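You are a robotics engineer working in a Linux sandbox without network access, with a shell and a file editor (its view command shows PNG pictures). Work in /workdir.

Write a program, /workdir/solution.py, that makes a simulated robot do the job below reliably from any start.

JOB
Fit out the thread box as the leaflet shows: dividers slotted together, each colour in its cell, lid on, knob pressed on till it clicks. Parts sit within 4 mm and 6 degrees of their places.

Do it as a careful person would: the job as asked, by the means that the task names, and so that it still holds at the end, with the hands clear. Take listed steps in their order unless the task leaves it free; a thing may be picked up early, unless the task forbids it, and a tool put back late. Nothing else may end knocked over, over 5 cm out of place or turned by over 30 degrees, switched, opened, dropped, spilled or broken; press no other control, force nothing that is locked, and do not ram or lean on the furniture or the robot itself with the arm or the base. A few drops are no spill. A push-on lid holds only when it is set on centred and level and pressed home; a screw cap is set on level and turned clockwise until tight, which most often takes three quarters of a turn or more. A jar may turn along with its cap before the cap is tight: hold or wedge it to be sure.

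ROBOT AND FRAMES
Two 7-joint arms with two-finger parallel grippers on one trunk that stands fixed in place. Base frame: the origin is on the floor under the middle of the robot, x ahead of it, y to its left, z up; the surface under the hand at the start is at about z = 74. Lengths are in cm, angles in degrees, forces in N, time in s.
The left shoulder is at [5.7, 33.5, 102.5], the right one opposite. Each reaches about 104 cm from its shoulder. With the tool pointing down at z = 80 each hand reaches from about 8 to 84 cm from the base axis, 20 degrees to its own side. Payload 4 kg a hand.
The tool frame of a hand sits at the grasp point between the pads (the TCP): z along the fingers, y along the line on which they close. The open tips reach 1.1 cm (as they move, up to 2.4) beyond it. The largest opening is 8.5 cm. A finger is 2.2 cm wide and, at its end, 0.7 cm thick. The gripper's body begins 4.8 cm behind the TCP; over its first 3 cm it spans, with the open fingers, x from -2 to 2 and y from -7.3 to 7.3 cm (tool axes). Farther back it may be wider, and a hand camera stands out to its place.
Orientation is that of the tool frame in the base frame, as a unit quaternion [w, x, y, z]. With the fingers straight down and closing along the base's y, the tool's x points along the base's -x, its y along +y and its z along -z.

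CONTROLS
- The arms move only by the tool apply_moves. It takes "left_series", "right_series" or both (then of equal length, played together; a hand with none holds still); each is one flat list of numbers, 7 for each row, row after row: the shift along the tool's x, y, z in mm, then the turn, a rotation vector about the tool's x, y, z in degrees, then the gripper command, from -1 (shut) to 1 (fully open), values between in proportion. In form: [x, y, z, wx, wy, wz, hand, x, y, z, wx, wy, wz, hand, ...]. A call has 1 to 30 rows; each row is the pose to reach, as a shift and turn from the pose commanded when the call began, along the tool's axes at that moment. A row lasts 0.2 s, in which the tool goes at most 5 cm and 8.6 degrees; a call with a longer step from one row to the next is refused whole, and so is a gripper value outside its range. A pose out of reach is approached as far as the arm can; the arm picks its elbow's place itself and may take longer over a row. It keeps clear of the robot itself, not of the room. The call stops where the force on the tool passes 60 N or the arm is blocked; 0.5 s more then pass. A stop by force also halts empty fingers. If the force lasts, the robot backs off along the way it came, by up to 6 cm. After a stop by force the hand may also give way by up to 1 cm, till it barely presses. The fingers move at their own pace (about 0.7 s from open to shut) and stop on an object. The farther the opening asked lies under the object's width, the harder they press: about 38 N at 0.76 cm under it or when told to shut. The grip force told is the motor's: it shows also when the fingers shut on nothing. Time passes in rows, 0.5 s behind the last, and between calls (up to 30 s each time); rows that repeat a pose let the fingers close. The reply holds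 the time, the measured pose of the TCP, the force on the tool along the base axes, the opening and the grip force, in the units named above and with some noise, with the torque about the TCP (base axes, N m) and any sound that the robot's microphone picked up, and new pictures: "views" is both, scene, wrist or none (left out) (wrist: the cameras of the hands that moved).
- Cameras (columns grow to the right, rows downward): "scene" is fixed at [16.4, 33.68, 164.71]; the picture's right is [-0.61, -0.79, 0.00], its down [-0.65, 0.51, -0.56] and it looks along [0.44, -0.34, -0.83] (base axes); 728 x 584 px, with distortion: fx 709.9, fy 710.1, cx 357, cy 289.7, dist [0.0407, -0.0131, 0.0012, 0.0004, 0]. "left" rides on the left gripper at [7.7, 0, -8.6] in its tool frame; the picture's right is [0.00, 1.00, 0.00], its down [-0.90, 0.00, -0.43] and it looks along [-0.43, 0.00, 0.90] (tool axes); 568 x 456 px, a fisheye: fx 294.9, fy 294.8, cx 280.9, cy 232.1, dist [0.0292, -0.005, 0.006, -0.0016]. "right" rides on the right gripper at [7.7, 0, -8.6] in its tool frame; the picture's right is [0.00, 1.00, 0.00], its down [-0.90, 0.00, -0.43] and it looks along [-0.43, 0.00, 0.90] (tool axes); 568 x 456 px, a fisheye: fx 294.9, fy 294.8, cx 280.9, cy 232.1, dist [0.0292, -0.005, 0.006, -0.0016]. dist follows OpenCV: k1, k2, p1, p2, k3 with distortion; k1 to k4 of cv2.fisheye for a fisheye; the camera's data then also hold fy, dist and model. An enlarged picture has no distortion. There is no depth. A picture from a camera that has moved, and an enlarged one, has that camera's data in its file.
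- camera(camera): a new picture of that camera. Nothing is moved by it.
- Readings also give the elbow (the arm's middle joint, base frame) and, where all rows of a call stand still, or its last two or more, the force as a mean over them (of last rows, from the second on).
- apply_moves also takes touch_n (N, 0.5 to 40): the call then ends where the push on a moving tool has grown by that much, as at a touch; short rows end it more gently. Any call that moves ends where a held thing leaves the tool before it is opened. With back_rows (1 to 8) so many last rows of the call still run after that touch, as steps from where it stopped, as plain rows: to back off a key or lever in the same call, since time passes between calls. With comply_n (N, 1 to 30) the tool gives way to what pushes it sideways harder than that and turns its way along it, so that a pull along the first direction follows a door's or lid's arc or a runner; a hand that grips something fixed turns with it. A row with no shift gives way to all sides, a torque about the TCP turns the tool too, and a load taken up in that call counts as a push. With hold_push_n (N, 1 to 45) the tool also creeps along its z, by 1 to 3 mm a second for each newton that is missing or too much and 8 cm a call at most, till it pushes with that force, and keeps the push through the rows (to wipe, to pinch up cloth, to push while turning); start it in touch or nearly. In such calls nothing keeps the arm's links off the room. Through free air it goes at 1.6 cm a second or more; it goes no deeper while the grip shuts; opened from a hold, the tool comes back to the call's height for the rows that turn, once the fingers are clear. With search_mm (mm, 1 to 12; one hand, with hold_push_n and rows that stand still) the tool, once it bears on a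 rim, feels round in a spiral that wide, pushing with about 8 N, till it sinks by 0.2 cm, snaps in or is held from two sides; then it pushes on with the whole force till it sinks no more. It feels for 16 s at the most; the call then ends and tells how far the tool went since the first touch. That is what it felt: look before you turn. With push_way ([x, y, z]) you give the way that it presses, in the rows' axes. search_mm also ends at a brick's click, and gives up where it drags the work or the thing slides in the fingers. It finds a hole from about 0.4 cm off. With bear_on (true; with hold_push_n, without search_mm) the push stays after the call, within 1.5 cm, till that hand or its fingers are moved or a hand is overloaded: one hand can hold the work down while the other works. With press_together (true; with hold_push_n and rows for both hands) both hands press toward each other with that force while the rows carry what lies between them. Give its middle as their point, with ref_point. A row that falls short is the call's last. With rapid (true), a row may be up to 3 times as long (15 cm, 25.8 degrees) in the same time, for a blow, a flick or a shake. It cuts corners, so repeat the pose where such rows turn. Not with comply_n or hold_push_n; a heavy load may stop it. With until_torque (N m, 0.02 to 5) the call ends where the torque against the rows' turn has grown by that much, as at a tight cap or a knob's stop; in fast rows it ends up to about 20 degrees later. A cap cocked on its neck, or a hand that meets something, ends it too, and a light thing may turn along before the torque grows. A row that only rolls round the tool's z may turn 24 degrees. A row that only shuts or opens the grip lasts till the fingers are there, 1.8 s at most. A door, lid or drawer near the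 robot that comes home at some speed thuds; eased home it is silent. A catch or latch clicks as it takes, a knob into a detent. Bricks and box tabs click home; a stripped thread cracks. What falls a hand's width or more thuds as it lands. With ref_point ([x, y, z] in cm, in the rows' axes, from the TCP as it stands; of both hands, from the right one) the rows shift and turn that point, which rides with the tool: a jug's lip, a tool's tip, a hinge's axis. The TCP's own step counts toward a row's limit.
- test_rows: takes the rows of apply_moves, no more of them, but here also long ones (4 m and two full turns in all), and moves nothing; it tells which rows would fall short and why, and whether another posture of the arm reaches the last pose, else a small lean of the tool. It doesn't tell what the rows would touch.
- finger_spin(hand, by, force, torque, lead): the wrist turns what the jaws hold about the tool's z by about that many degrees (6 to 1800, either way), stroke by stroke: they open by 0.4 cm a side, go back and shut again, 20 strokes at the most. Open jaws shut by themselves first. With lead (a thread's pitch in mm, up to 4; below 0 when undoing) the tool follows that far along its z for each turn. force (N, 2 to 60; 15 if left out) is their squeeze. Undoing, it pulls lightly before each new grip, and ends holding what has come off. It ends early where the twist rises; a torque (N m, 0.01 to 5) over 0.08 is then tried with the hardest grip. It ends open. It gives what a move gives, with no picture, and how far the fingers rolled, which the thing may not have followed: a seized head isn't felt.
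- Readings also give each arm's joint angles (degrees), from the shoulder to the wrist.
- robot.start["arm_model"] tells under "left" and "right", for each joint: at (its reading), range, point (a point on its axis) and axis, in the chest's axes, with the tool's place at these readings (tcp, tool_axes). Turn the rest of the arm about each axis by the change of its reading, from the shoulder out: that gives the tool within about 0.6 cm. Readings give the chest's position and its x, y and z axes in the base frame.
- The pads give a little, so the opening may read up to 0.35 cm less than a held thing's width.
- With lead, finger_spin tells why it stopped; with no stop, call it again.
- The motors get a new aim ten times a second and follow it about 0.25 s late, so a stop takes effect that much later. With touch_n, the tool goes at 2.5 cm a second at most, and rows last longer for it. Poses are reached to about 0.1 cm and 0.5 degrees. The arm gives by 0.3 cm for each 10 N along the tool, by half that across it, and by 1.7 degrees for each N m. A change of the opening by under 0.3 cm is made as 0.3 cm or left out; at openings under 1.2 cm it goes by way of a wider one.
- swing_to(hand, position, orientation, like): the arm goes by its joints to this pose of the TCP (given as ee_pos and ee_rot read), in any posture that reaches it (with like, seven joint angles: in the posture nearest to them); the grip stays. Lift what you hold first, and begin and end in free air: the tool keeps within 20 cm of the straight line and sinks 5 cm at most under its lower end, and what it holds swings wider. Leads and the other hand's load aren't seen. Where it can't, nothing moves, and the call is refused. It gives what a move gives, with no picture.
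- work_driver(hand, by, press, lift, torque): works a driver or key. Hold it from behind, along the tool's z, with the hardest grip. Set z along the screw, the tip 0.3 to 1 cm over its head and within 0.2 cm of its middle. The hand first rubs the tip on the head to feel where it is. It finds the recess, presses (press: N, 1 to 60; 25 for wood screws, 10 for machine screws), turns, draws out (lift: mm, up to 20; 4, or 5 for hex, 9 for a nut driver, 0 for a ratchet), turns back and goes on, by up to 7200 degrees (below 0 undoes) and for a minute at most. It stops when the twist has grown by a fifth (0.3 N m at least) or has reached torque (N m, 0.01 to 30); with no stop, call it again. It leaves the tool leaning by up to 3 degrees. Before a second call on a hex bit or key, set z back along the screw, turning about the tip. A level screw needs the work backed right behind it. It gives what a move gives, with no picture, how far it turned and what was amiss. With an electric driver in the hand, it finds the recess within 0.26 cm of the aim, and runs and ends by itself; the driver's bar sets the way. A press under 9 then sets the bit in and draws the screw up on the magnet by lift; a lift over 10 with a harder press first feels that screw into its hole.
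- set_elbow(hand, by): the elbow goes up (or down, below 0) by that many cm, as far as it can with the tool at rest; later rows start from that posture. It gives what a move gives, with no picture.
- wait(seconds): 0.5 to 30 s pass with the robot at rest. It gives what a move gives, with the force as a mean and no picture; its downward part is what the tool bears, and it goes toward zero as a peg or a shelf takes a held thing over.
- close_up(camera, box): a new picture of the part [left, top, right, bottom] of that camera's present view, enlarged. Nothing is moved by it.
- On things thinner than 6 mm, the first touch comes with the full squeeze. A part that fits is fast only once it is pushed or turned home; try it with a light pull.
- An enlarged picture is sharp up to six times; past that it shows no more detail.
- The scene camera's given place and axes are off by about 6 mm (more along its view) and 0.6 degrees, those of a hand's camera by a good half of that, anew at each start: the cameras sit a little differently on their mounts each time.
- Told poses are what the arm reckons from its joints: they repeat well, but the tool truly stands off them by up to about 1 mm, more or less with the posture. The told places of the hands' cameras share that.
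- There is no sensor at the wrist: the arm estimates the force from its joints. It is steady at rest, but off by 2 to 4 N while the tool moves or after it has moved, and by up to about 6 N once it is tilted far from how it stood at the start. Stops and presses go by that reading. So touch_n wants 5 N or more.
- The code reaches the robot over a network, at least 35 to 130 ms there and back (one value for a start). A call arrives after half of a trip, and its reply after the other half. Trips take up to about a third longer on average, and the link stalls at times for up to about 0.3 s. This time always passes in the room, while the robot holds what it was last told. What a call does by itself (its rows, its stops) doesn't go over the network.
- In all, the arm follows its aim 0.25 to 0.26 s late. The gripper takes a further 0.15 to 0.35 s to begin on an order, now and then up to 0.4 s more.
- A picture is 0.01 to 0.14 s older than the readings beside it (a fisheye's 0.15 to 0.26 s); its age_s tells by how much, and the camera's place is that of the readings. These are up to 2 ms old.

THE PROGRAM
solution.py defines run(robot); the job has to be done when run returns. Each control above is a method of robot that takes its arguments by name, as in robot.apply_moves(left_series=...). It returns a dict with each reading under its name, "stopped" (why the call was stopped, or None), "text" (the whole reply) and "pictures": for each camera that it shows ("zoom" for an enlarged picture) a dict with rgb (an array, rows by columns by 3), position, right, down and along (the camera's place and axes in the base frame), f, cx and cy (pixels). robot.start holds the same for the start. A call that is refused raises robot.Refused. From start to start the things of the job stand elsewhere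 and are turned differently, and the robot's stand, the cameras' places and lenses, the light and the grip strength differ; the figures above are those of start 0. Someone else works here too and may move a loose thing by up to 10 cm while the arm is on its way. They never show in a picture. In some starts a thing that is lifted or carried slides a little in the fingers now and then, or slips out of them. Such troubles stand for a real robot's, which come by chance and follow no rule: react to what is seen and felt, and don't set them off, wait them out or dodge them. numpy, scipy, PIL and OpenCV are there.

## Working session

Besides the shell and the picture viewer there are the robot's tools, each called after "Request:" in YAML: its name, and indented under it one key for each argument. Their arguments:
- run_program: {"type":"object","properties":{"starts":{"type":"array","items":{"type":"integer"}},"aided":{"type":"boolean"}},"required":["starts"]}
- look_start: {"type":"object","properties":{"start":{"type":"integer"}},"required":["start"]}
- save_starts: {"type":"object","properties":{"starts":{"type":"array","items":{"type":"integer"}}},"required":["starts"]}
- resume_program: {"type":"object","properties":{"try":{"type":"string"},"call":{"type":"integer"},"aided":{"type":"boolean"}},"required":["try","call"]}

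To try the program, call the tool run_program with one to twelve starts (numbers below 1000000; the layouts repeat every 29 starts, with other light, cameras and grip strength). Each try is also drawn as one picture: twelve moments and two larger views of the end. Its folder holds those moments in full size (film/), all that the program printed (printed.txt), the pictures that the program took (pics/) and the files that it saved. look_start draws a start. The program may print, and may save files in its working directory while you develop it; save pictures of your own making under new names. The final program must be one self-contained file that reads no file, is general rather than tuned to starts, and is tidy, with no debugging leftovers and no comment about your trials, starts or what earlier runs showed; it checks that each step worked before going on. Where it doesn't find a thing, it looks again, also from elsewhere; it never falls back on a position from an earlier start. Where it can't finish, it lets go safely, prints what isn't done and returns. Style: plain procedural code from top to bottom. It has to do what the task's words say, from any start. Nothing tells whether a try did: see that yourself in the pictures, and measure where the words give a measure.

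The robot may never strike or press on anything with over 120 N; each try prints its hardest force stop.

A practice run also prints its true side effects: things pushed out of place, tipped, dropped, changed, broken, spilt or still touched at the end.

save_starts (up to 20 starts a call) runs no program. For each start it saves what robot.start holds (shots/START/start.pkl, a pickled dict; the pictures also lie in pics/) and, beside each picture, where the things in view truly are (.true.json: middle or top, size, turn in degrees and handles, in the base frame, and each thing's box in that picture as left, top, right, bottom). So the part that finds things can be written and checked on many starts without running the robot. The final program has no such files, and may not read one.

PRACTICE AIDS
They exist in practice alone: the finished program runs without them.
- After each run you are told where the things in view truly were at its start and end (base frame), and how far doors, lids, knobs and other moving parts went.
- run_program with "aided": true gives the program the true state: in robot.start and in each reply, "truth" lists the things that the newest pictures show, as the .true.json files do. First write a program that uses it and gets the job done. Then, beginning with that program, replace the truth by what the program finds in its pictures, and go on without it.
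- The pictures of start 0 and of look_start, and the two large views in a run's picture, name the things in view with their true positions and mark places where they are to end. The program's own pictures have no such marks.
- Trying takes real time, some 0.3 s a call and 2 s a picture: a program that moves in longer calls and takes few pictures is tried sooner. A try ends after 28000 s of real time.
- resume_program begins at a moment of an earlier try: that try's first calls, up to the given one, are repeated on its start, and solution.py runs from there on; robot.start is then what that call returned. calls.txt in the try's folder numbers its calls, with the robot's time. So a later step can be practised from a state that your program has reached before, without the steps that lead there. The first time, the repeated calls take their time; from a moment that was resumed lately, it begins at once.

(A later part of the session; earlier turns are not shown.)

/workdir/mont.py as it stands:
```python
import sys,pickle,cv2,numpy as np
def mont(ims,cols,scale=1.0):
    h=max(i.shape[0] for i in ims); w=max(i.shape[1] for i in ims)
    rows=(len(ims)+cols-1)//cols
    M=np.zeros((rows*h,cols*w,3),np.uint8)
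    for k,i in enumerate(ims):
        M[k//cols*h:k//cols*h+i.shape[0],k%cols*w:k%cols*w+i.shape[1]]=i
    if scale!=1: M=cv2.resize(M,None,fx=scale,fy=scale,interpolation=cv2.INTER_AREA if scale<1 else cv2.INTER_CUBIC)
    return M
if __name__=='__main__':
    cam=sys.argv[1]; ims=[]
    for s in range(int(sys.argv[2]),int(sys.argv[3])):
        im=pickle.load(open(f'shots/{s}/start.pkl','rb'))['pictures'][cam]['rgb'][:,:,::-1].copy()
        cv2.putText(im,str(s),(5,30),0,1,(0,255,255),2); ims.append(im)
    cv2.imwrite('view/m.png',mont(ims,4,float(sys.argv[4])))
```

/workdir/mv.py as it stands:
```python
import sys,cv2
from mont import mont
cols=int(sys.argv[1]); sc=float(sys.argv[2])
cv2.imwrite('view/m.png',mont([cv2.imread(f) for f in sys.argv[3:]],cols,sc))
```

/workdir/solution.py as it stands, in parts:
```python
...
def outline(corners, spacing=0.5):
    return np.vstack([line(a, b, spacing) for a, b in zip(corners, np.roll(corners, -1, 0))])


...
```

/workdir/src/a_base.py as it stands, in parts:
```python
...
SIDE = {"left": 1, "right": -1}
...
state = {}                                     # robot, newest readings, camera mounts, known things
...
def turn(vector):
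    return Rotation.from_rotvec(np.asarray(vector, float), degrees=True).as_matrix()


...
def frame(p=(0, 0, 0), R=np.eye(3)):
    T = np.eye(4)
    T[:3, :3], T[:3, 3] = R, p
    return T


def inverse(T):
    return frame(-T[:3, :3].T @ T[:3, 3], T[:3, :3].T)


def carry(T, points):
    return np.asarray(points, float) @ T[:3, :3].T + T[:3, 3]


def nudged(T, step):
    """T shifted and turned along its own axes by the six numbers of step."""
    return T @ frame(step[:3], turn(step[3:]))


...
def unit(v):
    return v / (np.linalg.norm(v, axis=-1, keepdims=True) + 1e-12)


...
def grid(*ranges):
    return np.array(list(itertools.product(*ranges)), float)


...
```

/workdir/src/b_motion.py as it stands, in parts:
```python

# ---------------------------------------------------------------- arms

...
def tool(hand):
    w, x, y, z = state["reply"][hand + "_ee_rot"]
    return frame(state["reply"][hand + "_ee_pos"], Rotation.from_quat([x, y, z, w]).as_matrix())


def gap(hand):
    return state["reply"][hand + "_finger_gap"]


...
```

View /workdir/view/a.png

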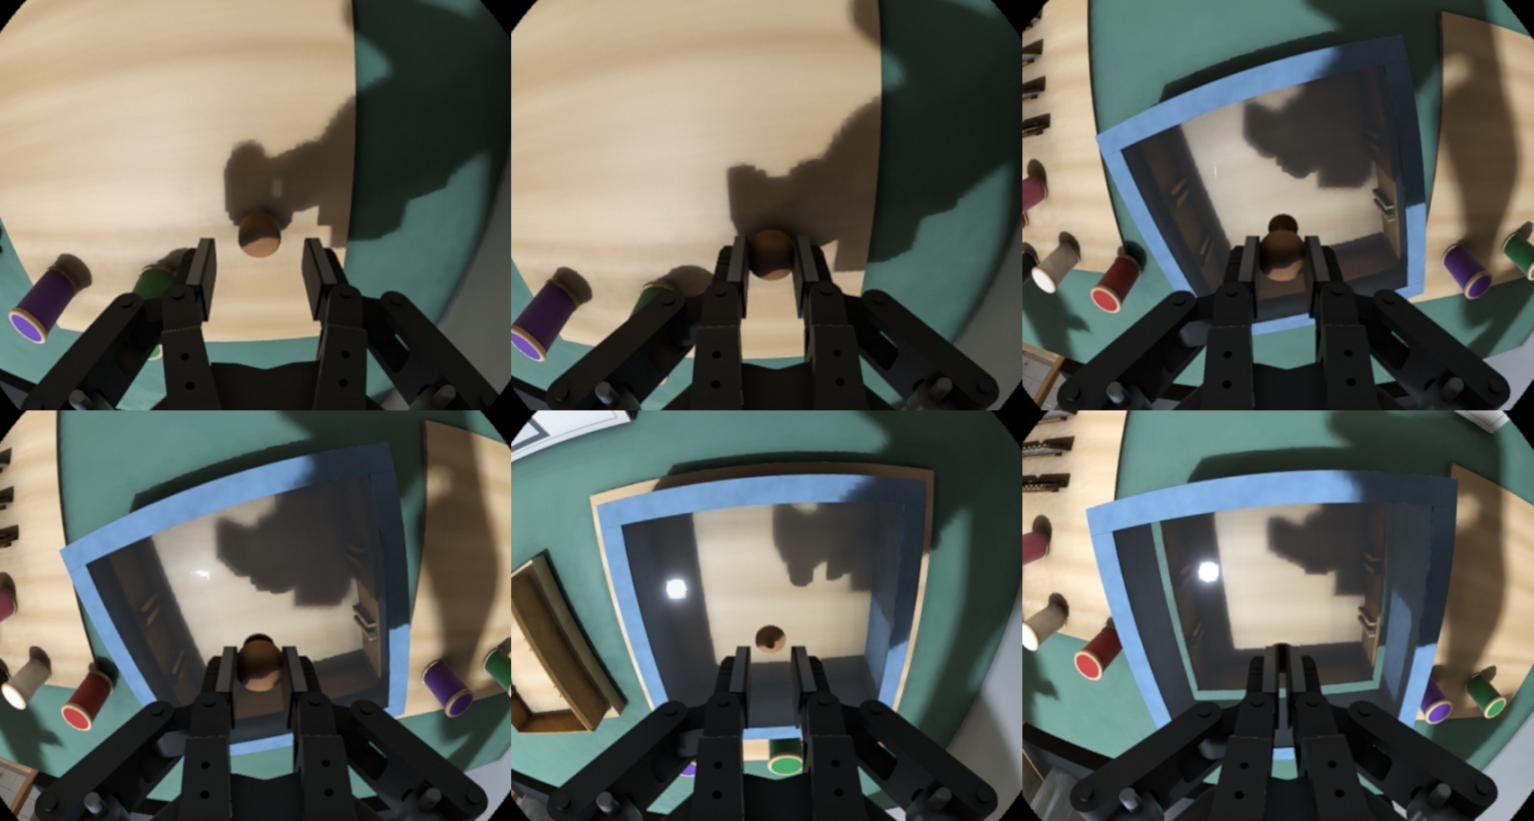

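```bash
cd /workdir; python mv.py 4 0.62 runs/011_start0/pics/{068,069,074,075,080,081,085,086,093,094,098,106}_zoom.png runs/005_start27/pics/{004,005,011,017}_zoom.png; cat m4.py | head -70
```

```text
from m2 import *
M=pickle.load(open('m0.pkl','rb')); state['mount']={h:nudged(np.eye(4),M[h,1]) for h in SIDE}
PG=[mk(l,1) for l in G]
def overlay(p,E,solids,sc=1,gam=.7):
    im=(255*(p['rgb'][:,:,::-1]/255)**gam).astype(np.uint8); im=cv2.resize(im,None,fx=sc,fy=sc,interpolation=cv2.INTER_CUBIC)
    v=seen(p,E[:,:3],solids)
    for u in project(p,E[v,:3]): cv2.circle(im,tuple(np.round(((u+.5)*sc-.5)*16).astype(int).tolist()),12,(0,0,255),-1,cv2.LINE_AA,4)
    return im
def world(T,E): return np.hstack([carry(T,E[:,:3]),E[:,3:]@T[:3,:3].T])
def fitdims(model,d0,T0,idx,reaches,free=(0,1,2,5)):
    keys=list(d0); x=np.r_[np.zeros(len(free)),[d0[k] for k in keys]]; x0=x.copy(); nf=len(free)
    def build(x,eye):
        s=np.zeros(6); s[list(free)]=x[:nf]; T=nudged(T0,s); E,so=model(dict(zip(keys,x[nf:])),carry(inverse(T),eye)); return world(T,E),placed(so,T),T
    for rc in reaches:
        obs=[]
        for i in idx:
            p=PG[i]; eye=camera_pose(p)[:3,3]; E,so,T=build(x,eye); v=seen(p,E[:,:3],so)
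            if v.sum()==0: continue
            u,n=across(p,E[v]); sc=p['focal'][0]/np.linalg.norm(eye-T[:3,3]); o,w=nearest_edges(p,u,n,max(1.5,round(rc*sc))); obs.append((p,eye,v,u+o[:,None]*n,n,w/sc*20))
        f=lambda x:np.concatenate([((project(p,build(x,eye)[0][v,:3])-u)*n).sum(1)*w for p,eye,v,u,n,w in obs]+[(x-x0)*.3])
        r=least_squares(f,x,loss='cauchy',f_scale=.4,max_nfev=12); x=r.x
    print(np.round(x[:nf],3),{k:round(float(v),3) for k,v in zip(keys,x[nf:])},'mad',np.median(abs(r.fun)))
    return lambda i,**k: overlay(PG[i],*build(x,camera_pose(PG[i])[:3,3])[:2],**k)
def L(a,b,n): 
    a,b=np.array(a,float),np.array(b,float); s=(np.arange(n)[:,None]+.5)/n; return np.hstack([a+s*(b-a),np.tile(unit(b-a),(n,1))])
def SQ(h,z,n=24):
    c=[(h,h,z),(-h,h,z),(-h,-h,z),(h,-h,z)]; return np.vstack([L(c[i],c[(i+1)%4],n) for i in range(4)])
def sil(r,z0,z1,eye,n=8):
    a=np.arctan2(eye[1],eye[0]); b=np.arccos(min(1,r/np.hypot(*eye[:2])))
    return np.vstack([L((r*np.cos(a+s*b),r*np.sin(a+s*b),z0),(r*np.cos(a+s*b),r*np.sin(a+s*b),z1),n) for s in(1,-1)])
def box(d,eye):
    E=[SQ(d['ain'],5.6),SQ(d['atop'],5.6),SQ(d['aout'],d['zc']),SQ(d['ain'],d['zf']),SQ(d['base'],d['zb']),SQ(d['aout'],d['zb']),SQ(d['base'],0)]
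    so=[block((0,0,d['zb']/2),(d['base'],d['base'],d['zb']/2))]
    for k in range(4): so+=placed([block(((d['ain']+d['aout'])/2,0,d['zc']/2),((d['aout']-d['ain'])/2,d['aout'],d['zc']/2)),block(((d['ain']+d['atop'])/2,0,2.8),((d['atop']-d['ain'])/2,d['atop'],2.8))],frame(R=turn(Z*90*k)))
    for sx,sy,s in grid((1,-1),(1,-1),(1,-1)):
        P=lambda y,z,x=d['gx']:(sx*x,sy*d['gy']+s*y,z)
        E+=[L(P(d['g0'],d['zf']),P(d['g0'],d['gf']),8),L(P(d['g1'],d['zf']),P(d['g1'],d['gz']),8),L(P(d['g0'],d['gf']),P(d['g2'],d['gz']),4),L(P(d['g1'],d['gz']),P(d['g1'],d['gz'],d['ain']),4),L(P(d['g2'],d['gz']),P(d['g2'],d['gz'],d['ain']),4),L(P(d['g0'],d['gf']),P(d['g0'],d['gf'],d['ain']),4),L(P(d['g1'],d['gz']),P(d['g2'],d['gz']),2)]
    return np.vstack(E),so
def lid(d,eye):
    E=[SQ(d['out'],d['h']),SQ(d['in'],d['h']),SQ(d['out'],0),circle(d['rd'],d['zd'],48),circle(d['rd'],d['zd0'],48),circle(d['rt'],7.2,16),sil(d['rp'],d['zd'],d['zp'],eye),circle(d['rp'],d['zd'],16)]
    so=[drum(d['rd'],d['zd0'],d['zd']),drum(d['rp'],d['zd'],d['zp'])]
    for k in range(4): so+=placed([block((8.8,0,d['h']/2),(.2,9,d['h']/2)),block(((9+d['in'])/2,0,d['h']-.1),((9-d['in'])/2,9,.1))],frame(R=turn(Z*90*k)))
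    return np.vstack(E),so
def reel(d,eye):
    E=[circle(d['rd'],2.9),circle(d['rf'],d['z1']),circle(d['rf'],d['z0']),circle(d['rf'],-d['z0']),circle(d['rb'],-d['z0']),circle(d['rf'],-d['z1']),sil(d['rb'],-2.5,2.5,eye,16)]
    return np.vstack(E),[drum(d['rb'],-2.9,2.9),drum(d['rf'],d['z0'],d['z1']),drum(d['rf'],-d['z1'],-d['z0'])]
def div(d,eye):
    E=[];h=d['t']
    for y in(h,-h):
        for s in(1,-1):
            c=[(0,y,1.8),(d['sx']-d['sm'],y,1.8),(d['sx']-d['sh'],y,d['sz']),(d['sx']-d['sh'],y,d['s0']),(d['sx']+d['sh'],y,d['s0']),(d['sx']+d['sh'],y,d['sz']),(d['sx']+d['sm'],y,1.8),(7.8-d['c'],y,1.8),(7.8,y,1.8-d['c']),(7.8,y,-1.8+d['c'])]
            c=np.array(c)*[s,1,1]; E+=[L(a,b,n) for a,b,n in zip(c,c[1:],(8,5,6,3,6,5,14,3,10))]
    return np.vstack(E),[block((0,0,0),(7.8,h,1.8))]
if __name__=='__main__':
    o=fitdims(box,dict(ain=8.0,atop=8.2,aout=8.4,zc=5.25,zf=1.6,zb=1.6,base=9.5,gx=7.4,gy=2.65,g0=.24,g1=.53,g2=.42,gz=5.3,gf=4.7),frame((63,-8,74),turn(Z*-74)),[1,2,4,5,7,8,10,11,13,14],(.15,.1,.1,.06,.06,.05))
    o2=fitdims(lid,{'out':9,'in':7.6,'h':6.1,'rd':.9,'zd':6.35,'zd0':6.15,'rt':.17,'rp':.25,'zp':7.0},frame((69.7,-36.3,74.6),turn(Z*-86)),[16,17,19,20,22,23],(.3,.2,.15,.1,.06,.06,.05))
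    o3=fitdims(reel,dict(rd=1.42,rf=1.75,z1=2.8,z0=2.6,rb=1.62),frame((55.6,-38,77.5)),[26,29,32],(.12,.1,.06,.06,.05),free=(0,1))
    o4=fitdims(div,dict(t=.2,sx=2.65,sm=.6,sh=.24,sz=1.2,s0=0,c=.25),frame((69.9,23.2,76.4),turn(Z*-90)),[34,35,37,39,40,42],(.12,.1,.06,.06,.05),free=(0,1,5))
    cv2.imwrite('view/m.png',mont([o(8),o(13),o2(20),o2(23),o3(29),o4(40)],3))
```

View /workdir/view/m.png

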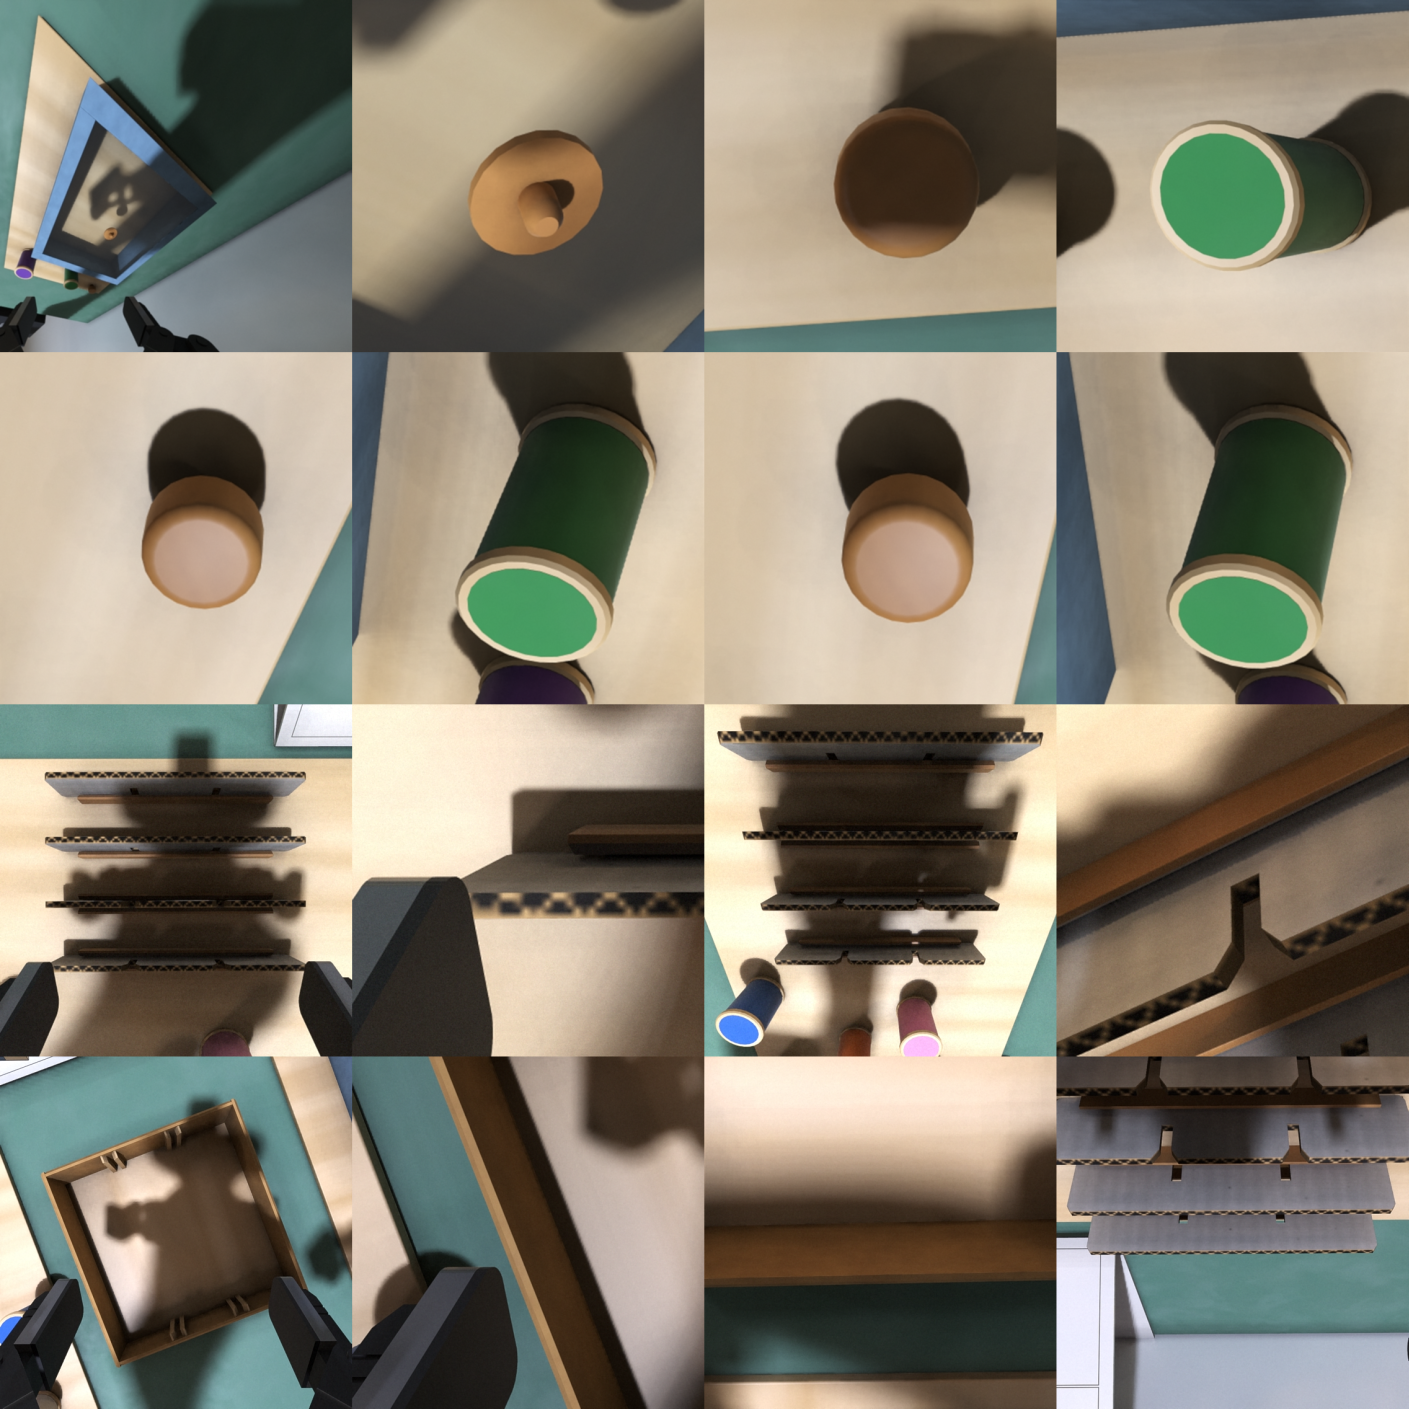

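```bash
cd /workdir; cp -r src src_old; cat > src/c_shapes.py <<'EOF'


# ---------------------------------------------------------------- shapes
# A solid is (pose, half sizes, is_drum); an edge sample is a point followed by the edge's direction.

def block(middle, half):
    return frame(middle), np.array(half, float), False


def drum(radius, low, high):
    return frame((0, 0, (low + high) / 2)), np.array([radius, radius, (high - low) / 2]), True


def link(a, b, half_width, half_thickness):
    a, b = np.array(a, float), np.array(b, float)
    along = unit(b - a)
    axes = np.stack([X, np.cross(along, X), along], 1)
    return frame((a + b) / 2, axes), np.array([half_width, half_thickness, np.linalg.norm(b - a) / 2 + 0.6]), False


def placed(solids, T):
    return [(T @ pose, half, is_drum) for pose, half, is_drum in solids]


def all_round(solid):
    return [copy for quarter in range(4) for copy in placed([solid], frame(R=turn(Z * 90 * quarter)))]


def line(a, b, spacing=0.4):
    a, b = np.array(a, float), np.array(b, float)
    count = max(1, round(np.linalg.norm(b - a) / spacing))
    shares = (np.arange(count)[:, None] + 0.5) / count
    return np.hstack([a + shares * (b - a), np.tile(unit(b - a), (count, 1))])


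def path(corners, spacing=0.4):
    return np.vstack([line(a, b, spacing) for a, b in zip(corners, corners[1:])])


def oblong(x, y, z, spacing=0.6):
    return path([(x, y, z), (-x, y, z), (-x, -y, z), (x, -y, z), (x, y, z)], spacing)


def circle(radius, z, count=32):
    a = np.linspace(0, 2 * np.pi, count, endpoint=False)
    return np.stack([radius * np.cos(a), radius * np.sin(a), z + 0 * a, -np.sin(a), np.cos(a), 0 * a], 1)


def mirrored(edges, *axes):
    for axis in axes:
        edges = np.vstack([edges, edges * np.tile(1 - 2 * axis, 2)])
    return edges


def guide_edges():
    ribs = [path([(7.9, 2.7 + s * 0.62, 5.35), (7.3, 2.7 + s * 0.62, 5.35), (7.3, 2.7 + s * 0.62, 2.2)], 0.3) for s in (1, -1)]
    slots = [line((7.3, 2.7 + s * 0.24, 4.8), (7.3, 2.7 + s * 0.24, 2.2), 0.3) for s in (1, -1)]
    return mirrored(np.vstack(ribs + slots), X, Y)


def slot_edges():
    corners = [(2.15, 1.8), (2.46, 1.3), (2.46, 0), (2.94, 0), (2.94, 1.3), (3.25, 1.8)]
    return mirrored(path([(x, 0.2, z) for x, z in corners], 0.25), X, Y)


def divider_edges():
    rim = np.vstack([line((0, 0.2, 1.8), (2.1, 0.2, 1.8), 0.5), line((3.3, 0.2, 1.8), (7.5, 0.2, 1.8), 0.5),
                     line((0, 0.2, -1.8), (2.1, 0.2, -1.8), 0.5), line((3.3, 0.2, -1.8), (7.5, 0.2, -1.8), 0.5),
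                     line((7.8, 0.2, -1.5), (7.8, 0.2, 1.5), 0.25)])
    ends = mirrored(line((7.75, -0.2, 1.6), (7.75, 0.2, 1.6), 0.1), X, Z)
    return np.vstack([mirrored(rim, X, Y), ends, slot_edges()])


# The box and the lid have their origin under the middle, the other things in it.
# "barrels" are round sides, whose outline depends on where they are seen from.
SHAPES = {
    "box": dict(
        solids=[block((0, 0, 1), (9.45, 9.45, 1))] + all_round(block((8.1, 0, 3.6), (0.2, 8.3, 1.6)))
        + all_round(block((7.98, 0, 5.4), (0.08, 8.05, 0.2))),
        edges=np.vstack([oblong(7.9, 7.9, 5.6), oblong(8.3, 8.3, 5.17), oblong(7.9, 7.9, 2), oblong(8.3, 8.3, 2),
                         oblong(9.45, 9.45, 2), guide_edges()]),
        barrels=[]),
    "lid": dict(
        solids=all_round(block((8.8, 0, 3.15), (0.2, 9, 3.15))) + all_round(block((8.3, 0, 6.25), (0.7, 9, 0.1)))
        + [drum(0.9, 6.3, 6.5), drum(0.25, 6.5, 7.2)],
        edges=np.vstack([oblong(9, 9, 6.35), oblong(7.6, 7.6, 6.35), oblong(9, 9, 0), circle(0.9, 6.5)]),
        barrels=[]),
    "divider": dict(solids=[block((0, 0, 0), (7.8, 0.2, 1.8))], edges=divider_edges(), barrels=[]),
    "reel": dict(
        solids=[drum(1.6, -2.9, 2.9), drum(1.75, 2.6, 2.85), drum(1.75, -2.85, -2.6)],
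        edges=mirrored(np.vstack([circle(1.42, 2.9, 40), circle(1.75, 2.82, 24), circle(1.68, 2.58, 24)]), Z),
        barrels=[(1.6, -2.4, 2.4)]),
    "knob": dict(
        solids=[drum(1.13, -0.12, 1.03), drum(0.65, -1.1, -0.12)],
        edges=np.vstack([circle(1.14, 1.02), circle(1.16, -0.1), circle(0.65, -1.1, 16)]),
        barrels=[(1.2, 0.0, 0.9), (0.65, -1.05, -0.15)]),
}


def solids_of(things):
    return [solid for thing in things for solid in placed(SHAPES[thing["kind"]]["solids"], thing["pose"])]


def edges_of(thing, eye):
    """Edge samples of a thing in the base frame, for a camera at eye."""
    shape, pose = SHAPES[thing["kind"]], thing["pose"]
    eye = carry(inverse(pose), eye)
    parts = [shape["edges"]]
    for radius, low, high in shape["barrels"]:
        spread = np.arccos(min(radius / np.hypot(eye[0], eye[1]), 1))
        for a in np.arctan2(eye[1], eye[0]) + np.array([spread, -spread]):
            foot = radius * np.array([np.cos(a), np.sin(a), 0])
            parts.append(line(foot + low * Z, foot + high * Z, 0.25))
    edges = np.vstack(parts)
    return np.hstack([carry(pose, edges[:, :3]), edges[:, 3:] @ pose[:3, :3].T])


def tip_reach(opening):
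    """How far the fingertips stand beyond the TCP."""
    return 0.94 * np.sqrt(5.7 ** 2 - (opening / 2 - 0.5) ** 2) - 2.93


def finger_solids(opening):
    tip, half = tip_reach(opening), opening / 2
    solids = [block((0, 0, -6), (2, 3, 1.3))]
    for s in (1, -1):
        solids += [block((0, s * (half + 0.35), tip - 1.88), (1.1, 0.35, 1.88)),
                   block((0, s * (half + 1.05), tip - 2.6), (0.73, 0.35, 1.95)),
                   link((0, s * 1.3, -8), (0, s * (half + 0.8), tip - 4.8), 2.0, 0.7),
                   link((0, s * (half + 1), tip - 4.9), (0, s * (half + 2.7), tip - 5.1), 0.75, 0.6),
                   link((0, s * (half + 2.7), tip - 5.1), (0, s * (6.1 + 0.08 * opening), -6.6 - 0.28 * opening), 0.75, 0.65)]
    return solids


def hand_solids(opening):
    return finger_solids(opening) + [drum(4.1, -16, -7), drum(4.3, -34, -16), block((-4.4, 0, -10.4), (1.3, 2, 2.2)),
                                     block((8.2, 0, -10.4), (1.9, 1.5, 1.3)), block((5.7, 0, -15), (2.4, 4.8, 2.8))]


def in_solids(solids, points):
    """The points in each solid's own frame, with the solids' half sizes and which of them are drums."""
    poses, halves, drums = (np.array(column) for column in zip(*solids))
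    return (points - poses[:, None, :3, 3]) @ poses[:, :3, :3], halves[:, None], drums


def distance_to(solids, points):
    """Signed distance from each point to the nearest solid."""
    out, halves, drums = in_solids(solids, points)
    out = abs(out)
    out[drums, :, 0], out[drums, :, 1] = np.hypot(out[drums, :, 0], out[drums, :, 1]), -9
    out -= halves
    return (np.linalg.norm(np.maximum(out, 0), axis=-1) + np.minimum(out.max(-1), 0)).min(0)


def hidden(solids, eye, points, margin):
    """Which points the solids, grown by margin, hide from the eye."""
    start, halves, drums = in_solids(solids, points)
    way, halves = in_solids(solids, eye[None])[0] - start, halves + margin
    with np.errstate(all="ignore"):
        near, far = -halves / abs(way) - start / way, halves / abs(way) - start / way
        a, d = start[drums, :, :2], way[drums, :, :2]
        dd, ad = (d * d).sum(-1), (a * d).sum(-1)
        root = np.sqrt(ad ** 2 - dd * ((a * a).sum(-1) - halves[drums, :, 0] ** 2))
        near[drums, :, :2], far[drums, :, :2] = ((-ad - root) / dd)[..., None], ((root - ad) / dd)[..., None]
        return (np.maximum(near.max(-1), 0) < np.minimum(far.min(-1), 1)).any(0)
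EOF
cat > src/d_vision.py <<'EOF'


# ---------------------------------------------------------------- pictures

def edge_field(rgb):
    """Per pixel, a complex number: twice the direction across the edge there, and how clear that is (0 to 1)."""
    logs = np.log(cv2.GaussianBlur(rgb, (0, 0), 0.8) + 15)
    slope = ((cv2.Sobel(logs, -1, 1, 0) + 1j * cv2.Sobel(logs, -1, 0, 1)) ** 2).sum(-1) / 64
    return slope / (abs(slope) + cv2.GaussianBlur(abs(slope), (0, 0), 2.5) + 0.035 ** 2)


def picture_from(data, hand):
    """A hand camera's picture, with the hand's pose and opening when it was taken."""
    rgb = data["rgb"].astype(np.float32)
    told = frame(carry(tool(hand), LENS[:3, 3]), np.stack([data["right"], data["down"], data["along"]], 1))
    return dict(hand=hand, told=told, fingers=placed(finger_solids(gap(hand)), tool(hand)), rgb=rgb, field=edge_field(rgb),
                focal=np.array([data["f"], data["fy"]]), middle=np.array([data["cx"], data["cy"]]), bend=data["dist"])


def camera_pose(picture):
    return picture["told"] @ state["mount"][picture["hand"]]


def eye_of(picture):
    return camera_pose(picture)[:3, 3]


def project(picture, points):
    points = carry(inverse(camera_pose(picture)), points)
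    off = np.linalg.norm(points[..., :2], axis=-1, keepdims=True) + 1e-9
    angle = np.minimum(np.arctan2(off, points[..., 2:]), 1.3)
    bent = angle * np.polyval([*picture["bend"][::-1], 1], angle ** 2)
    return points[..., :2] * bent / off * picture["focal"] + picture["middle"]


def sample(image, pixels):
    spots = pixels.astype(np.float32).reshape(len(pixels), -1, 2)
    values = cv2.remap(image, spots, None, cv2.INTER_LINEAR, borderMode=cv2.BORDER_REPLICATE)
    return values.reshape(pixels.shape[:-1] + image.shape[2:])


def seen(picture, points, solids=()):
    """Which points the picture shows, given the fingers in front of it and these solids."""
    pixels, (height, width) = project(picture, points), picture["field"].shape
    shown = (pixels > 4).all(1) & (pixels < [width - 5, height - 5]).all(1)
    shown &= np.linalg.norm((pixels - picture["middle"]) / picture["focal"], axis=1) < 1.05
    for blockers, margin in ((picture["fingers"], 0.2), (solids, -0.04)):
        if len(blockers) and shown.any():
            shown[shown] = ~hidden(blockers, eye_of(picture), points[shown], margin)
    return shown


def seen_edges(picture, thing, others):
    edges = edges_of(thing, eye_of(picture))
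    near = [other for other in others if other is not thing and np.linalg.norm(place(other) - place(thing)) < 22]
    return edges[seen(picture, edges[:, :3], solids_of([thing] + near))]


def across(picture, edges):
    """Pixel places of edge samples, and the unit normals of the edges there."""
    pixels = project(picture, edges[..., :3])
    along = unit(project(picture, edges[..., :3] + 0.02 * edges[..., 3:]) - pixels)
    return pixels, np.stack([-along[..., 1], along[..., 0]], -1)


def agreement(picture, pixels, normals):
    """How clearly the picture shows edges with these normals at these pixels (-1 to 1)."""
    height, width = picture["field"].shape
    column, row = np.moveaxis(np.clip(np.rint(pixels), 0, [width - 1, height - 1]).astype(int), -1, 0)
    return (picture["field"][row, column] * (normals[..., 0] - 1j * normals[..., 1]) ** 2).real


def best_shift(picture, pixels, normals, reach):
    """The shift of all these edge samples together, by up to reach pixels, that suits the picture best."""
    steps = np.arange(-round(reach), round(reach) + 1)
    shifts = grid(steps, steps)
    merit = agreement(picture, pixels + shifts[:, None], normals).mean(1)
    return shifts[np.argmax(merit * (1 - 0.15 * (shifts ** 2).sum(1) / (reach + 1) ** 2))]


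def nearest_edges(picture, pixels, normals, reach):
    """For each sample: the offset along its normal to the likeliest edge, and how clear that edge is (0 to 1)."""
    offsets = np.arange(-reach - 1.5, reach + 1.6, 0.5)
    spots = pixels[:, None] + offsets[:, None] * normals[:, None]
    along = np.stack([normals[:, 1], -normals[:, 0]], -1)[:, None]
    colours = sum(sample(picture["rgb"], spots + k * along) for k in (-1.5, -0.5, 0.5, 1.5)) / 4
    slope = np.linalg.norm(colours[:, 3:] + colours[:, 2:-1] - colours[:, 1:-2] - colours[:, :-3], axis=-1) / 2
    offsets = offsets[:-3] + 0.75
    contrast = slope / (colours.mean((1, 2))[:, None] + 40)
    peak = (slope[:, 1:-1] >= slope[:, :-2]) & (slope[:, 1:-1] > slope[:, 2:])
    merit = peak * np.sqrt(contrast[:, 1:-1]) * np.exp(-(offsets[1:-1] / reach) ** 2)
    rows, best = np.arange(len(pixels)), merit.argmax(1) + 1
    before, at, after = slope[rows, best - 1], slope[rows, best], slope[rows, best + 1]
    fine = np.clip(0.25 * (after - before) / (2 * at - before - after + 1e-6), -0.25, 0.25)
    clear = contrast[rows, best] ** 2
    return offsets[best] + fine, peak.any(1) * clear / (clear + 0.06 ** 2)


# ---------------------------------------------------------------- fitting things to pictures
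# A thing is a dict: its kind, its pose, and how far that pose may be off ("play": three shifts and
# three turns, along the base's axes or along the thing's "axes").

def place(thing):
    return thing["pose"][:3, 3]


def edge_equations(picture, thing, others, search):
    """Edge points of a thing, how each moves across its edge per cm (pixels), its offset (pixels) and its weight."""
    edges = seen_edges(picture, thing, others)
    if len(edges) < 12:
        return None
    points, (pixels, normals) = edges[:, :3], across(picture, edges)
    scale = picture["focal"][0] / np.linalg.norm(points.mean(0) - eye_of(picture))
    shift = best_shift(picture, pixels, normals, search * scale) if search else np.zeros(2)
    offsets, weights = nearest_edges(picture, pixels + shift, normals, round(np.clip(0.14 * scale, 2, 4)))
    weights *= 0.2 + np.clip(agreement(picture, pixels + shift + offsets[:, None] * normals, normals), 0, 1)
    slopes = np.stack([((project(picture, points + 0.01 * axis) - pixels) * normals).sum(1) / 0.01 for axis in (X, Y, Z)], 1)
    return points, slopes, offsets + normals @ shift, weights


def levers(points, slopes, origin, axes):
    return np.hstack([slopes @ axes, np.radians(np.cross(points - origin, slopes)) @ axes])


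def fit(things, pictures, others=(), searches=(0.5, 0, 0), mounts=False):
    """Adjust the things' poses, and with mounts also how the cameras sit, till edges and pictures agree."""
    first = [thing["pose"] for thing in things] + [state["mount"][hand] for hand in SIDE]
    play = np.concatenate([thing["play"] for thing in things] + [MOUNT_PLAY * (1 if mounts else 1e-4)] * 2)
    total = np.zeros((len(first), 6))
    for search in searches:
        rows, offsets, weights = [], [], []
        for picture, (i, thing) in itertools.product(pictures, enumerate(things)):
            found = edge_equations(picture, thing, [*things, *others], search)
            if found:
                camera, row = camera_pose(picture), np.zeros((len(found[0]), len(first), 6))
                row[:, i] = levers(*found[:2], place(thing), thing.get("axes", np.eye(3)))
                row[:, len(things) + list(SIDE).index(picture["hand"])] = -levers(*found[:2], camera[:3, 3], camera[:3, :3])
                rows.append(row.reshape(len(row), -1) * play)
                offsets.append(found[2])
                weights.append(found[3])
        if not rows:
            return
        rows, offsets, weights = np.vstack(rows), np.concatenate(offsets), np.concatenate(weights)
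        step = np.zeros(len(play))
        for width in (8, 3, 1.5, 1) if search else (1.5, 1, 0.7):
            weighed = rows.T * (0.5 * weights / (1 + ((offsets - rows @ step) / width) ** 2))
            step = np.linalg.solve(weighed @ rows + np.eye(len(play)), weighed @ offsets - total.ravel() / play)
        total += (step * play).reshape(-1, 6)
        for thing, pose, change in zip(things, first, total):
            axes = thing.get("axes", np.eye(3))
            thing["pose"] = frame(pose[:3, 3] + axes @ change[:3], turn(axes @ change[3:]) @ pose[:3, :3])
        if mounts:
            state["mount"] = {hand: nudged(pose, change) for hand, pose, change in zip(SIDE, first[-2:], total[-2:])}


def evidence(thing, pictures, others=()):
    """How well the pictures show the thing's edges where they should be: about 0 for nothing, 0.5 for a clear sight."""
    marks = [agreement(picture, *across(picture, seen_edges(picture, thing, others))) for picture in pictures]
    marks = np.concatenate(marks)
    return marks.sum() / (len(marks) + 20)


def plane_field(pictures, low, high, z, step):
    """The edges that the pictures agree on in a level plane, as in edge_field; rows run along y, columns along x."""
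    xs, ys = (np.arange(a + 1.5 * step, b, 4 * step) for a, b in zip(low, high))
    points = grid(ys, xs, [z])[:, [1, 0, 2]]
    total, count = 0, 0.6
    for picture in pictures:
        steep = np.clip(unit(eye_of(picture) - points)[:, 2] - 0.5, 0, 0.4) / 0.4
        layers = np.column_stack([project(picture, points), steep * seen(picture, points)])
        layers = cv2.resize(layers.reshape(len(ys), len(xs), 3).astype(np.float32), None, fx=4, fy=4)
        total = total + layers[..., 2] * edge_field(sample(picture["rgb"], layers[..., :2]))
        count = count + layers[..., 2]
    return total / count


def scan(pictures, low, high, z, outline, yaws, number, step=0.15, blur=1.0):
    """The best places of a flat outline in a level plane: a list of (merit, x, y, yaw)."""
    field = plane_field(pictures, low, high, z, step)
    layers = [cv2.GaussianBlur(part.astype(np.float32), (0, 0), blur) for part in (field.real, field.imag)]
    half = int(np.linalg.norm(outline[:, :2], axis=1).max() / step) + 2
    merits = []
    for yaw in yaws:
        R = turn(Z * yaw)
        (column, row, _), along = np.rint(R @ outline[:, :3].T / step).astype(int) + half, R @ outline[:, 3:].T
        kernel = np.zeros((2 * half + 1,) * 2, np.complex64)
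        np.add.at(kernel, (row, column), -(along[0] + 1j * along[1]) ** 2 / len(outline))
        merits.append(sum(cv2.filter2D(layer, -1, np.ascontiguousarray(part), borderType=cv2.BORDER_CONSTANT)
                          for layer, part in zip(layers, (kernel.real, kernel.imag))))
    merit, which = np.max(merits, 0), np.argmax(merits, 0)
    rows, columns = np.nonzero(merit == cv2.dilate(merit, np.ones((round(2 / step),) * 2)))
    peaks = sorted(zip(merit[rows, columns], rows, columns), reverse=True)[:number]
    return [(value, low[0] + column * step, low[1] + row * step, yaws[which[row, column]]) for value, row, column in peaks]
EOF
python - <<'EOF'
s=open('src/a_base.py').read()
s=s.replace('''# ---------------------------------------------------------------- arms''','')
open('src/a_base.py','w').write(s)
EOF
cat >> src/a_base.py <<'EOF'


LENS = frame((7.7, 0, -8.6), np.array([[0, 1, 0], [-0.9028, 0, -0.43], [-0.43, 0, 0.9028]]).T)   # camera in the tool frame
MOUNT_PLAY = np.array([0.3, 0.3, 0.4, 0.4, 0.4, 0.4])
EOF
cat > vt.py <<'EOF'
# offline helpers for vision tests
import sys,pickle,glob,time,cv2,numpy as np
from mont import mont
def load(*names):
    g={}
    for n in names: exec(compile(open(f'src/{n}.py').read(),f'src/{n}.py','exec'),g)
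    return g
def pics_of(g,L):
    P=[]
    for l in L:
        h=l['hand']; x,y,z,w=g['Rotation'].from_matrix(l['tool'][:3,:3]).as_quat()
        g['state']['reply']={h+'_ee_rot':(w,x,y,z),h+'_ee_pos':l['tool'][:3,3],h+'_finger_gap':l['gap']}
        P.append(g['picture_from'](l['pic'],h))
    return P
def survey_log(s):
    return pickle.load(open(sorted(glob.glob(f'runs/*_start{s}/log.pkl'))[-1],'rb'))
def truth_of(L):
    T={}
    for l in L:
        for t in l['truth'] or []: T[t['name']+(str(round(t['centre'][0])) if 'div' in t['name'] else '')]=t
    return T
def overlay(g,p,things,others=(),sc=2,gam=.7):
    im=(255*(p['rgb'][:,:,::-1]/255)**gam).astype(np.uint8); im=cv2.resize(im,None,fx=sc,fy=sc,interpolation=cv2.INTER_CUBIC)
    for t in things:
        E=g['seen_edges'](p,t,[*things,*others])
        for u in g['project'](p,E[:,:3]): cv2.circle(im,tuple(np.round(((u+.5)*sc-.5)*16).astype(int).tolist()),10,(0,0,255),-1,cv2.LINE_AA,4)
    return im
def crop(g,p,things,c,half=4.5,size=260,others=(),draw=True):
    u=g['project'](p,np.array([c],float))[0]; r=half*p['focal'][0]/np.linalg.norm(g['eye_of'](p)-c); s=size/2/r
    M=np.array([[s,0,size/2-s*u[0]],[0,s,size/2-s*u[1]]])
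    im=cv2.warpAffine((255*(p['rgb'][:,:,::-1]/255)**.7).astype(np.uint8),M,(size,size),flags=cv2.INTER_CUBIC)
    for t in things if draw else []:
        E=g['seen_edges'](p,t,[*things,*others])
        for v in g['project'](p,E[:,:3]): cv2.circle(im,tuple(np.round((M@[*v,1])*16).astype(int).tolist()),10,(0,0,255),-1,cv2.LINE_AA,4)
    return im
EOF
cat > v1.py <<'EOF'
from vt import *
g=load('a_base','b_motion','c_shapes','d_vision'); globals().update(g)
for s in map(int,sys.argv[1:]):
    L=survey_log(s); T=truth_of(L); state['mount']={h:np.eye(4) for h in SIDE}; t0=time.time(); P=pics_of(g,L)
    c=scan(P,(40,-60),(95,35),79.6,np.vstack([oblong(7.9,7.9,0,.3),oblong(8.3,8.3,0,.3)]),np.arange(0,90,3.),4,.25,1.0); t1=time.time()
    print(s,'box',T['thread box']['centre'],T['thread box']['yaw']%90,np.round(c,2).tolist(),round(t1-t0,1))
    c=scan(P,(40,-60),(95,35),80.9,np.vstack([oblong(7.6,7.6,0,.3),oblong(9,9,0,.3)]),np.arange(0,90,3.),4,.25,1.0); t1=time.time()
    print(s,'lid',T['window lid']['centre'],T['window lid']['yaw']%90,np.round(c,2).tolist(),round(t1-t0,1))
EOF
python v1.py 116 117 118 119 120 121 122 123
```

```text
116 box [63.0, -8.0, 76.8] 16.0 [[0.35, 63.0, -8.0, 15.0], [0.23, 70.0, -36.75, 3.0], [0.2, 70.0, -38.25, 3.0], [0.16, 69.75, -35.0, 3.0]] 0.6
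116 lid [69.7, -36.3, 78.2] 4.0 [[0.29, 70.0, -36.5, 3.0], [0.24, 70.25, -38.0, 3.0], [0.2, 68.75, -38.0, 3.0], [0.2, 62.75, -7.75, 15.0]] 1.0
117 box [67.2, -9.8, 76.8] 82.0 [[0.31, 67.25, -10.0, 81.0], [0.22, 78.5, -45.25, 24.0], [0.19, 67.0, -13.0, 84.0], [0.14, 77.25, -42.75, 24.0]] 0.6
117 lid [78.4, -44.6, 78.2] 24.0 [[0.28, 78.25, -44.5, 24.0], [0.2, 77.0, -45.0, 24.0], [0.19, 67.0, -10.0, 81.0], [0.13, 77.5, -46.5, 24.0]] 0.9
118 box [72.1, 5.7, 76.8] 86.0 [[0.35, 72.25, 5.5, 84.0], [0.23, 75.25, -33.5, 81.0], [0.16, 77.25, -16.5, 0.0], [0.16, 77.25, 5.25, 87.0]] 0.5
118 lid [75.0, -32.5, 78.2] 81.0 [[0.29, 75.25, -32.25, 81.0], [0.22, 72.0, 5.0, 87.0], [0.22, 70.75, 5.25, 84.0], [0.22, 73.75, -32.0, 81.0]] 0.9
119 box [70.9, 9.5, 76.8] 79.0 [[0.34, 71.0, 9.5, 78.0], [0.23, 75.5, -26.5, 84.0], [0.22, 75.5, -28.0, 84.0], [0.21, 74.25, -27.75, 84.0]] 0.5
119 lid [74.5, -27.0, 78.2] 84.0 [[0.29, 74.5, -26.75, 84.0], [0.2, 69.75, 10.0, 78.0], [0.12, 75.0, -9.75, 87.0], [0.12, 73.5, -9.75, 87.0]] 0.9
120 box [64.1, 10.6, 76.8] 80.0 [[0.32, 64.25, 10.75, 81.0], [0.27, 65.5, -13.5, 9.0], [0.24, 65.25, -12.0, 9.0], [0.24, 65.5, -14.75, 6.0]] 0.5
120 lid [65.8, -13.2, 78.2] 8.0 [[0.31, 65.75, -13.0, 9.0], [0.21, 64.0, 11.0, 81.0], [0.21, 64.0, 10.0, 81.0], [0.11, 84.75, -21.75, 0.0]] 0.9
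121 box [64.2, -1.6, 76.8] 88.0 [[0.33, 64.5, -1.75, 0.0], [0.22, 72.75, -33.75, 78.0], [0.19, 64.5, -4.5, 0.0], [0.16, 69.25, -1.75, 0.0]] 0.5
121 lid [72.3, -33.4, 78.2] 79.0 [[0.29, 72.5, -33.75, 78.0], [0.22, 71.0, -33.5, 78.0], [0.19, 64.5, -1.75, 87.0], [0.11, 83.0, 30.5, 0.0]] 0.8
122 box [65.0, -4.4, 76.8] 3.0 [[0.31, 65.25, -4.25, 3.0], [0.19, 70.75, -43.75, 81.0], [0.19, 69.25, -43.5, 81.0], [0.18, 70.5, -45.25, 81.0]] 0.5
122 lid [69.2, -43.3, 78.1] 81.0 [[0.25, 69.75, -43.25, 81.0], [0.2, 68.25, -43.0, 81.0], [0.19, 64.5, -3.75, 3.0], [0.18, 69.5, -44.5, 81.0]] 0.9
123 box [69.4, -4.7, 76.8] 10.0 [[0.35, 69.25, -4.5, 9.0], [0.24, 75.25, -40.75, 9.0], [0.22, 75.0, -39.25, 9.0], [0.2, 70.0, -8.0, 9.0]] 0.5
123 lid [74.9, -38.8, 78.2] 10.0 [[0.23, 75.0, -38.75, 9.0], [0.21, 68.5, -4.0, 9.0], [0.18, 73.5, -39.0, 9.0], [0.18, 75.25, -40.25, 9.0]] 0.9
```

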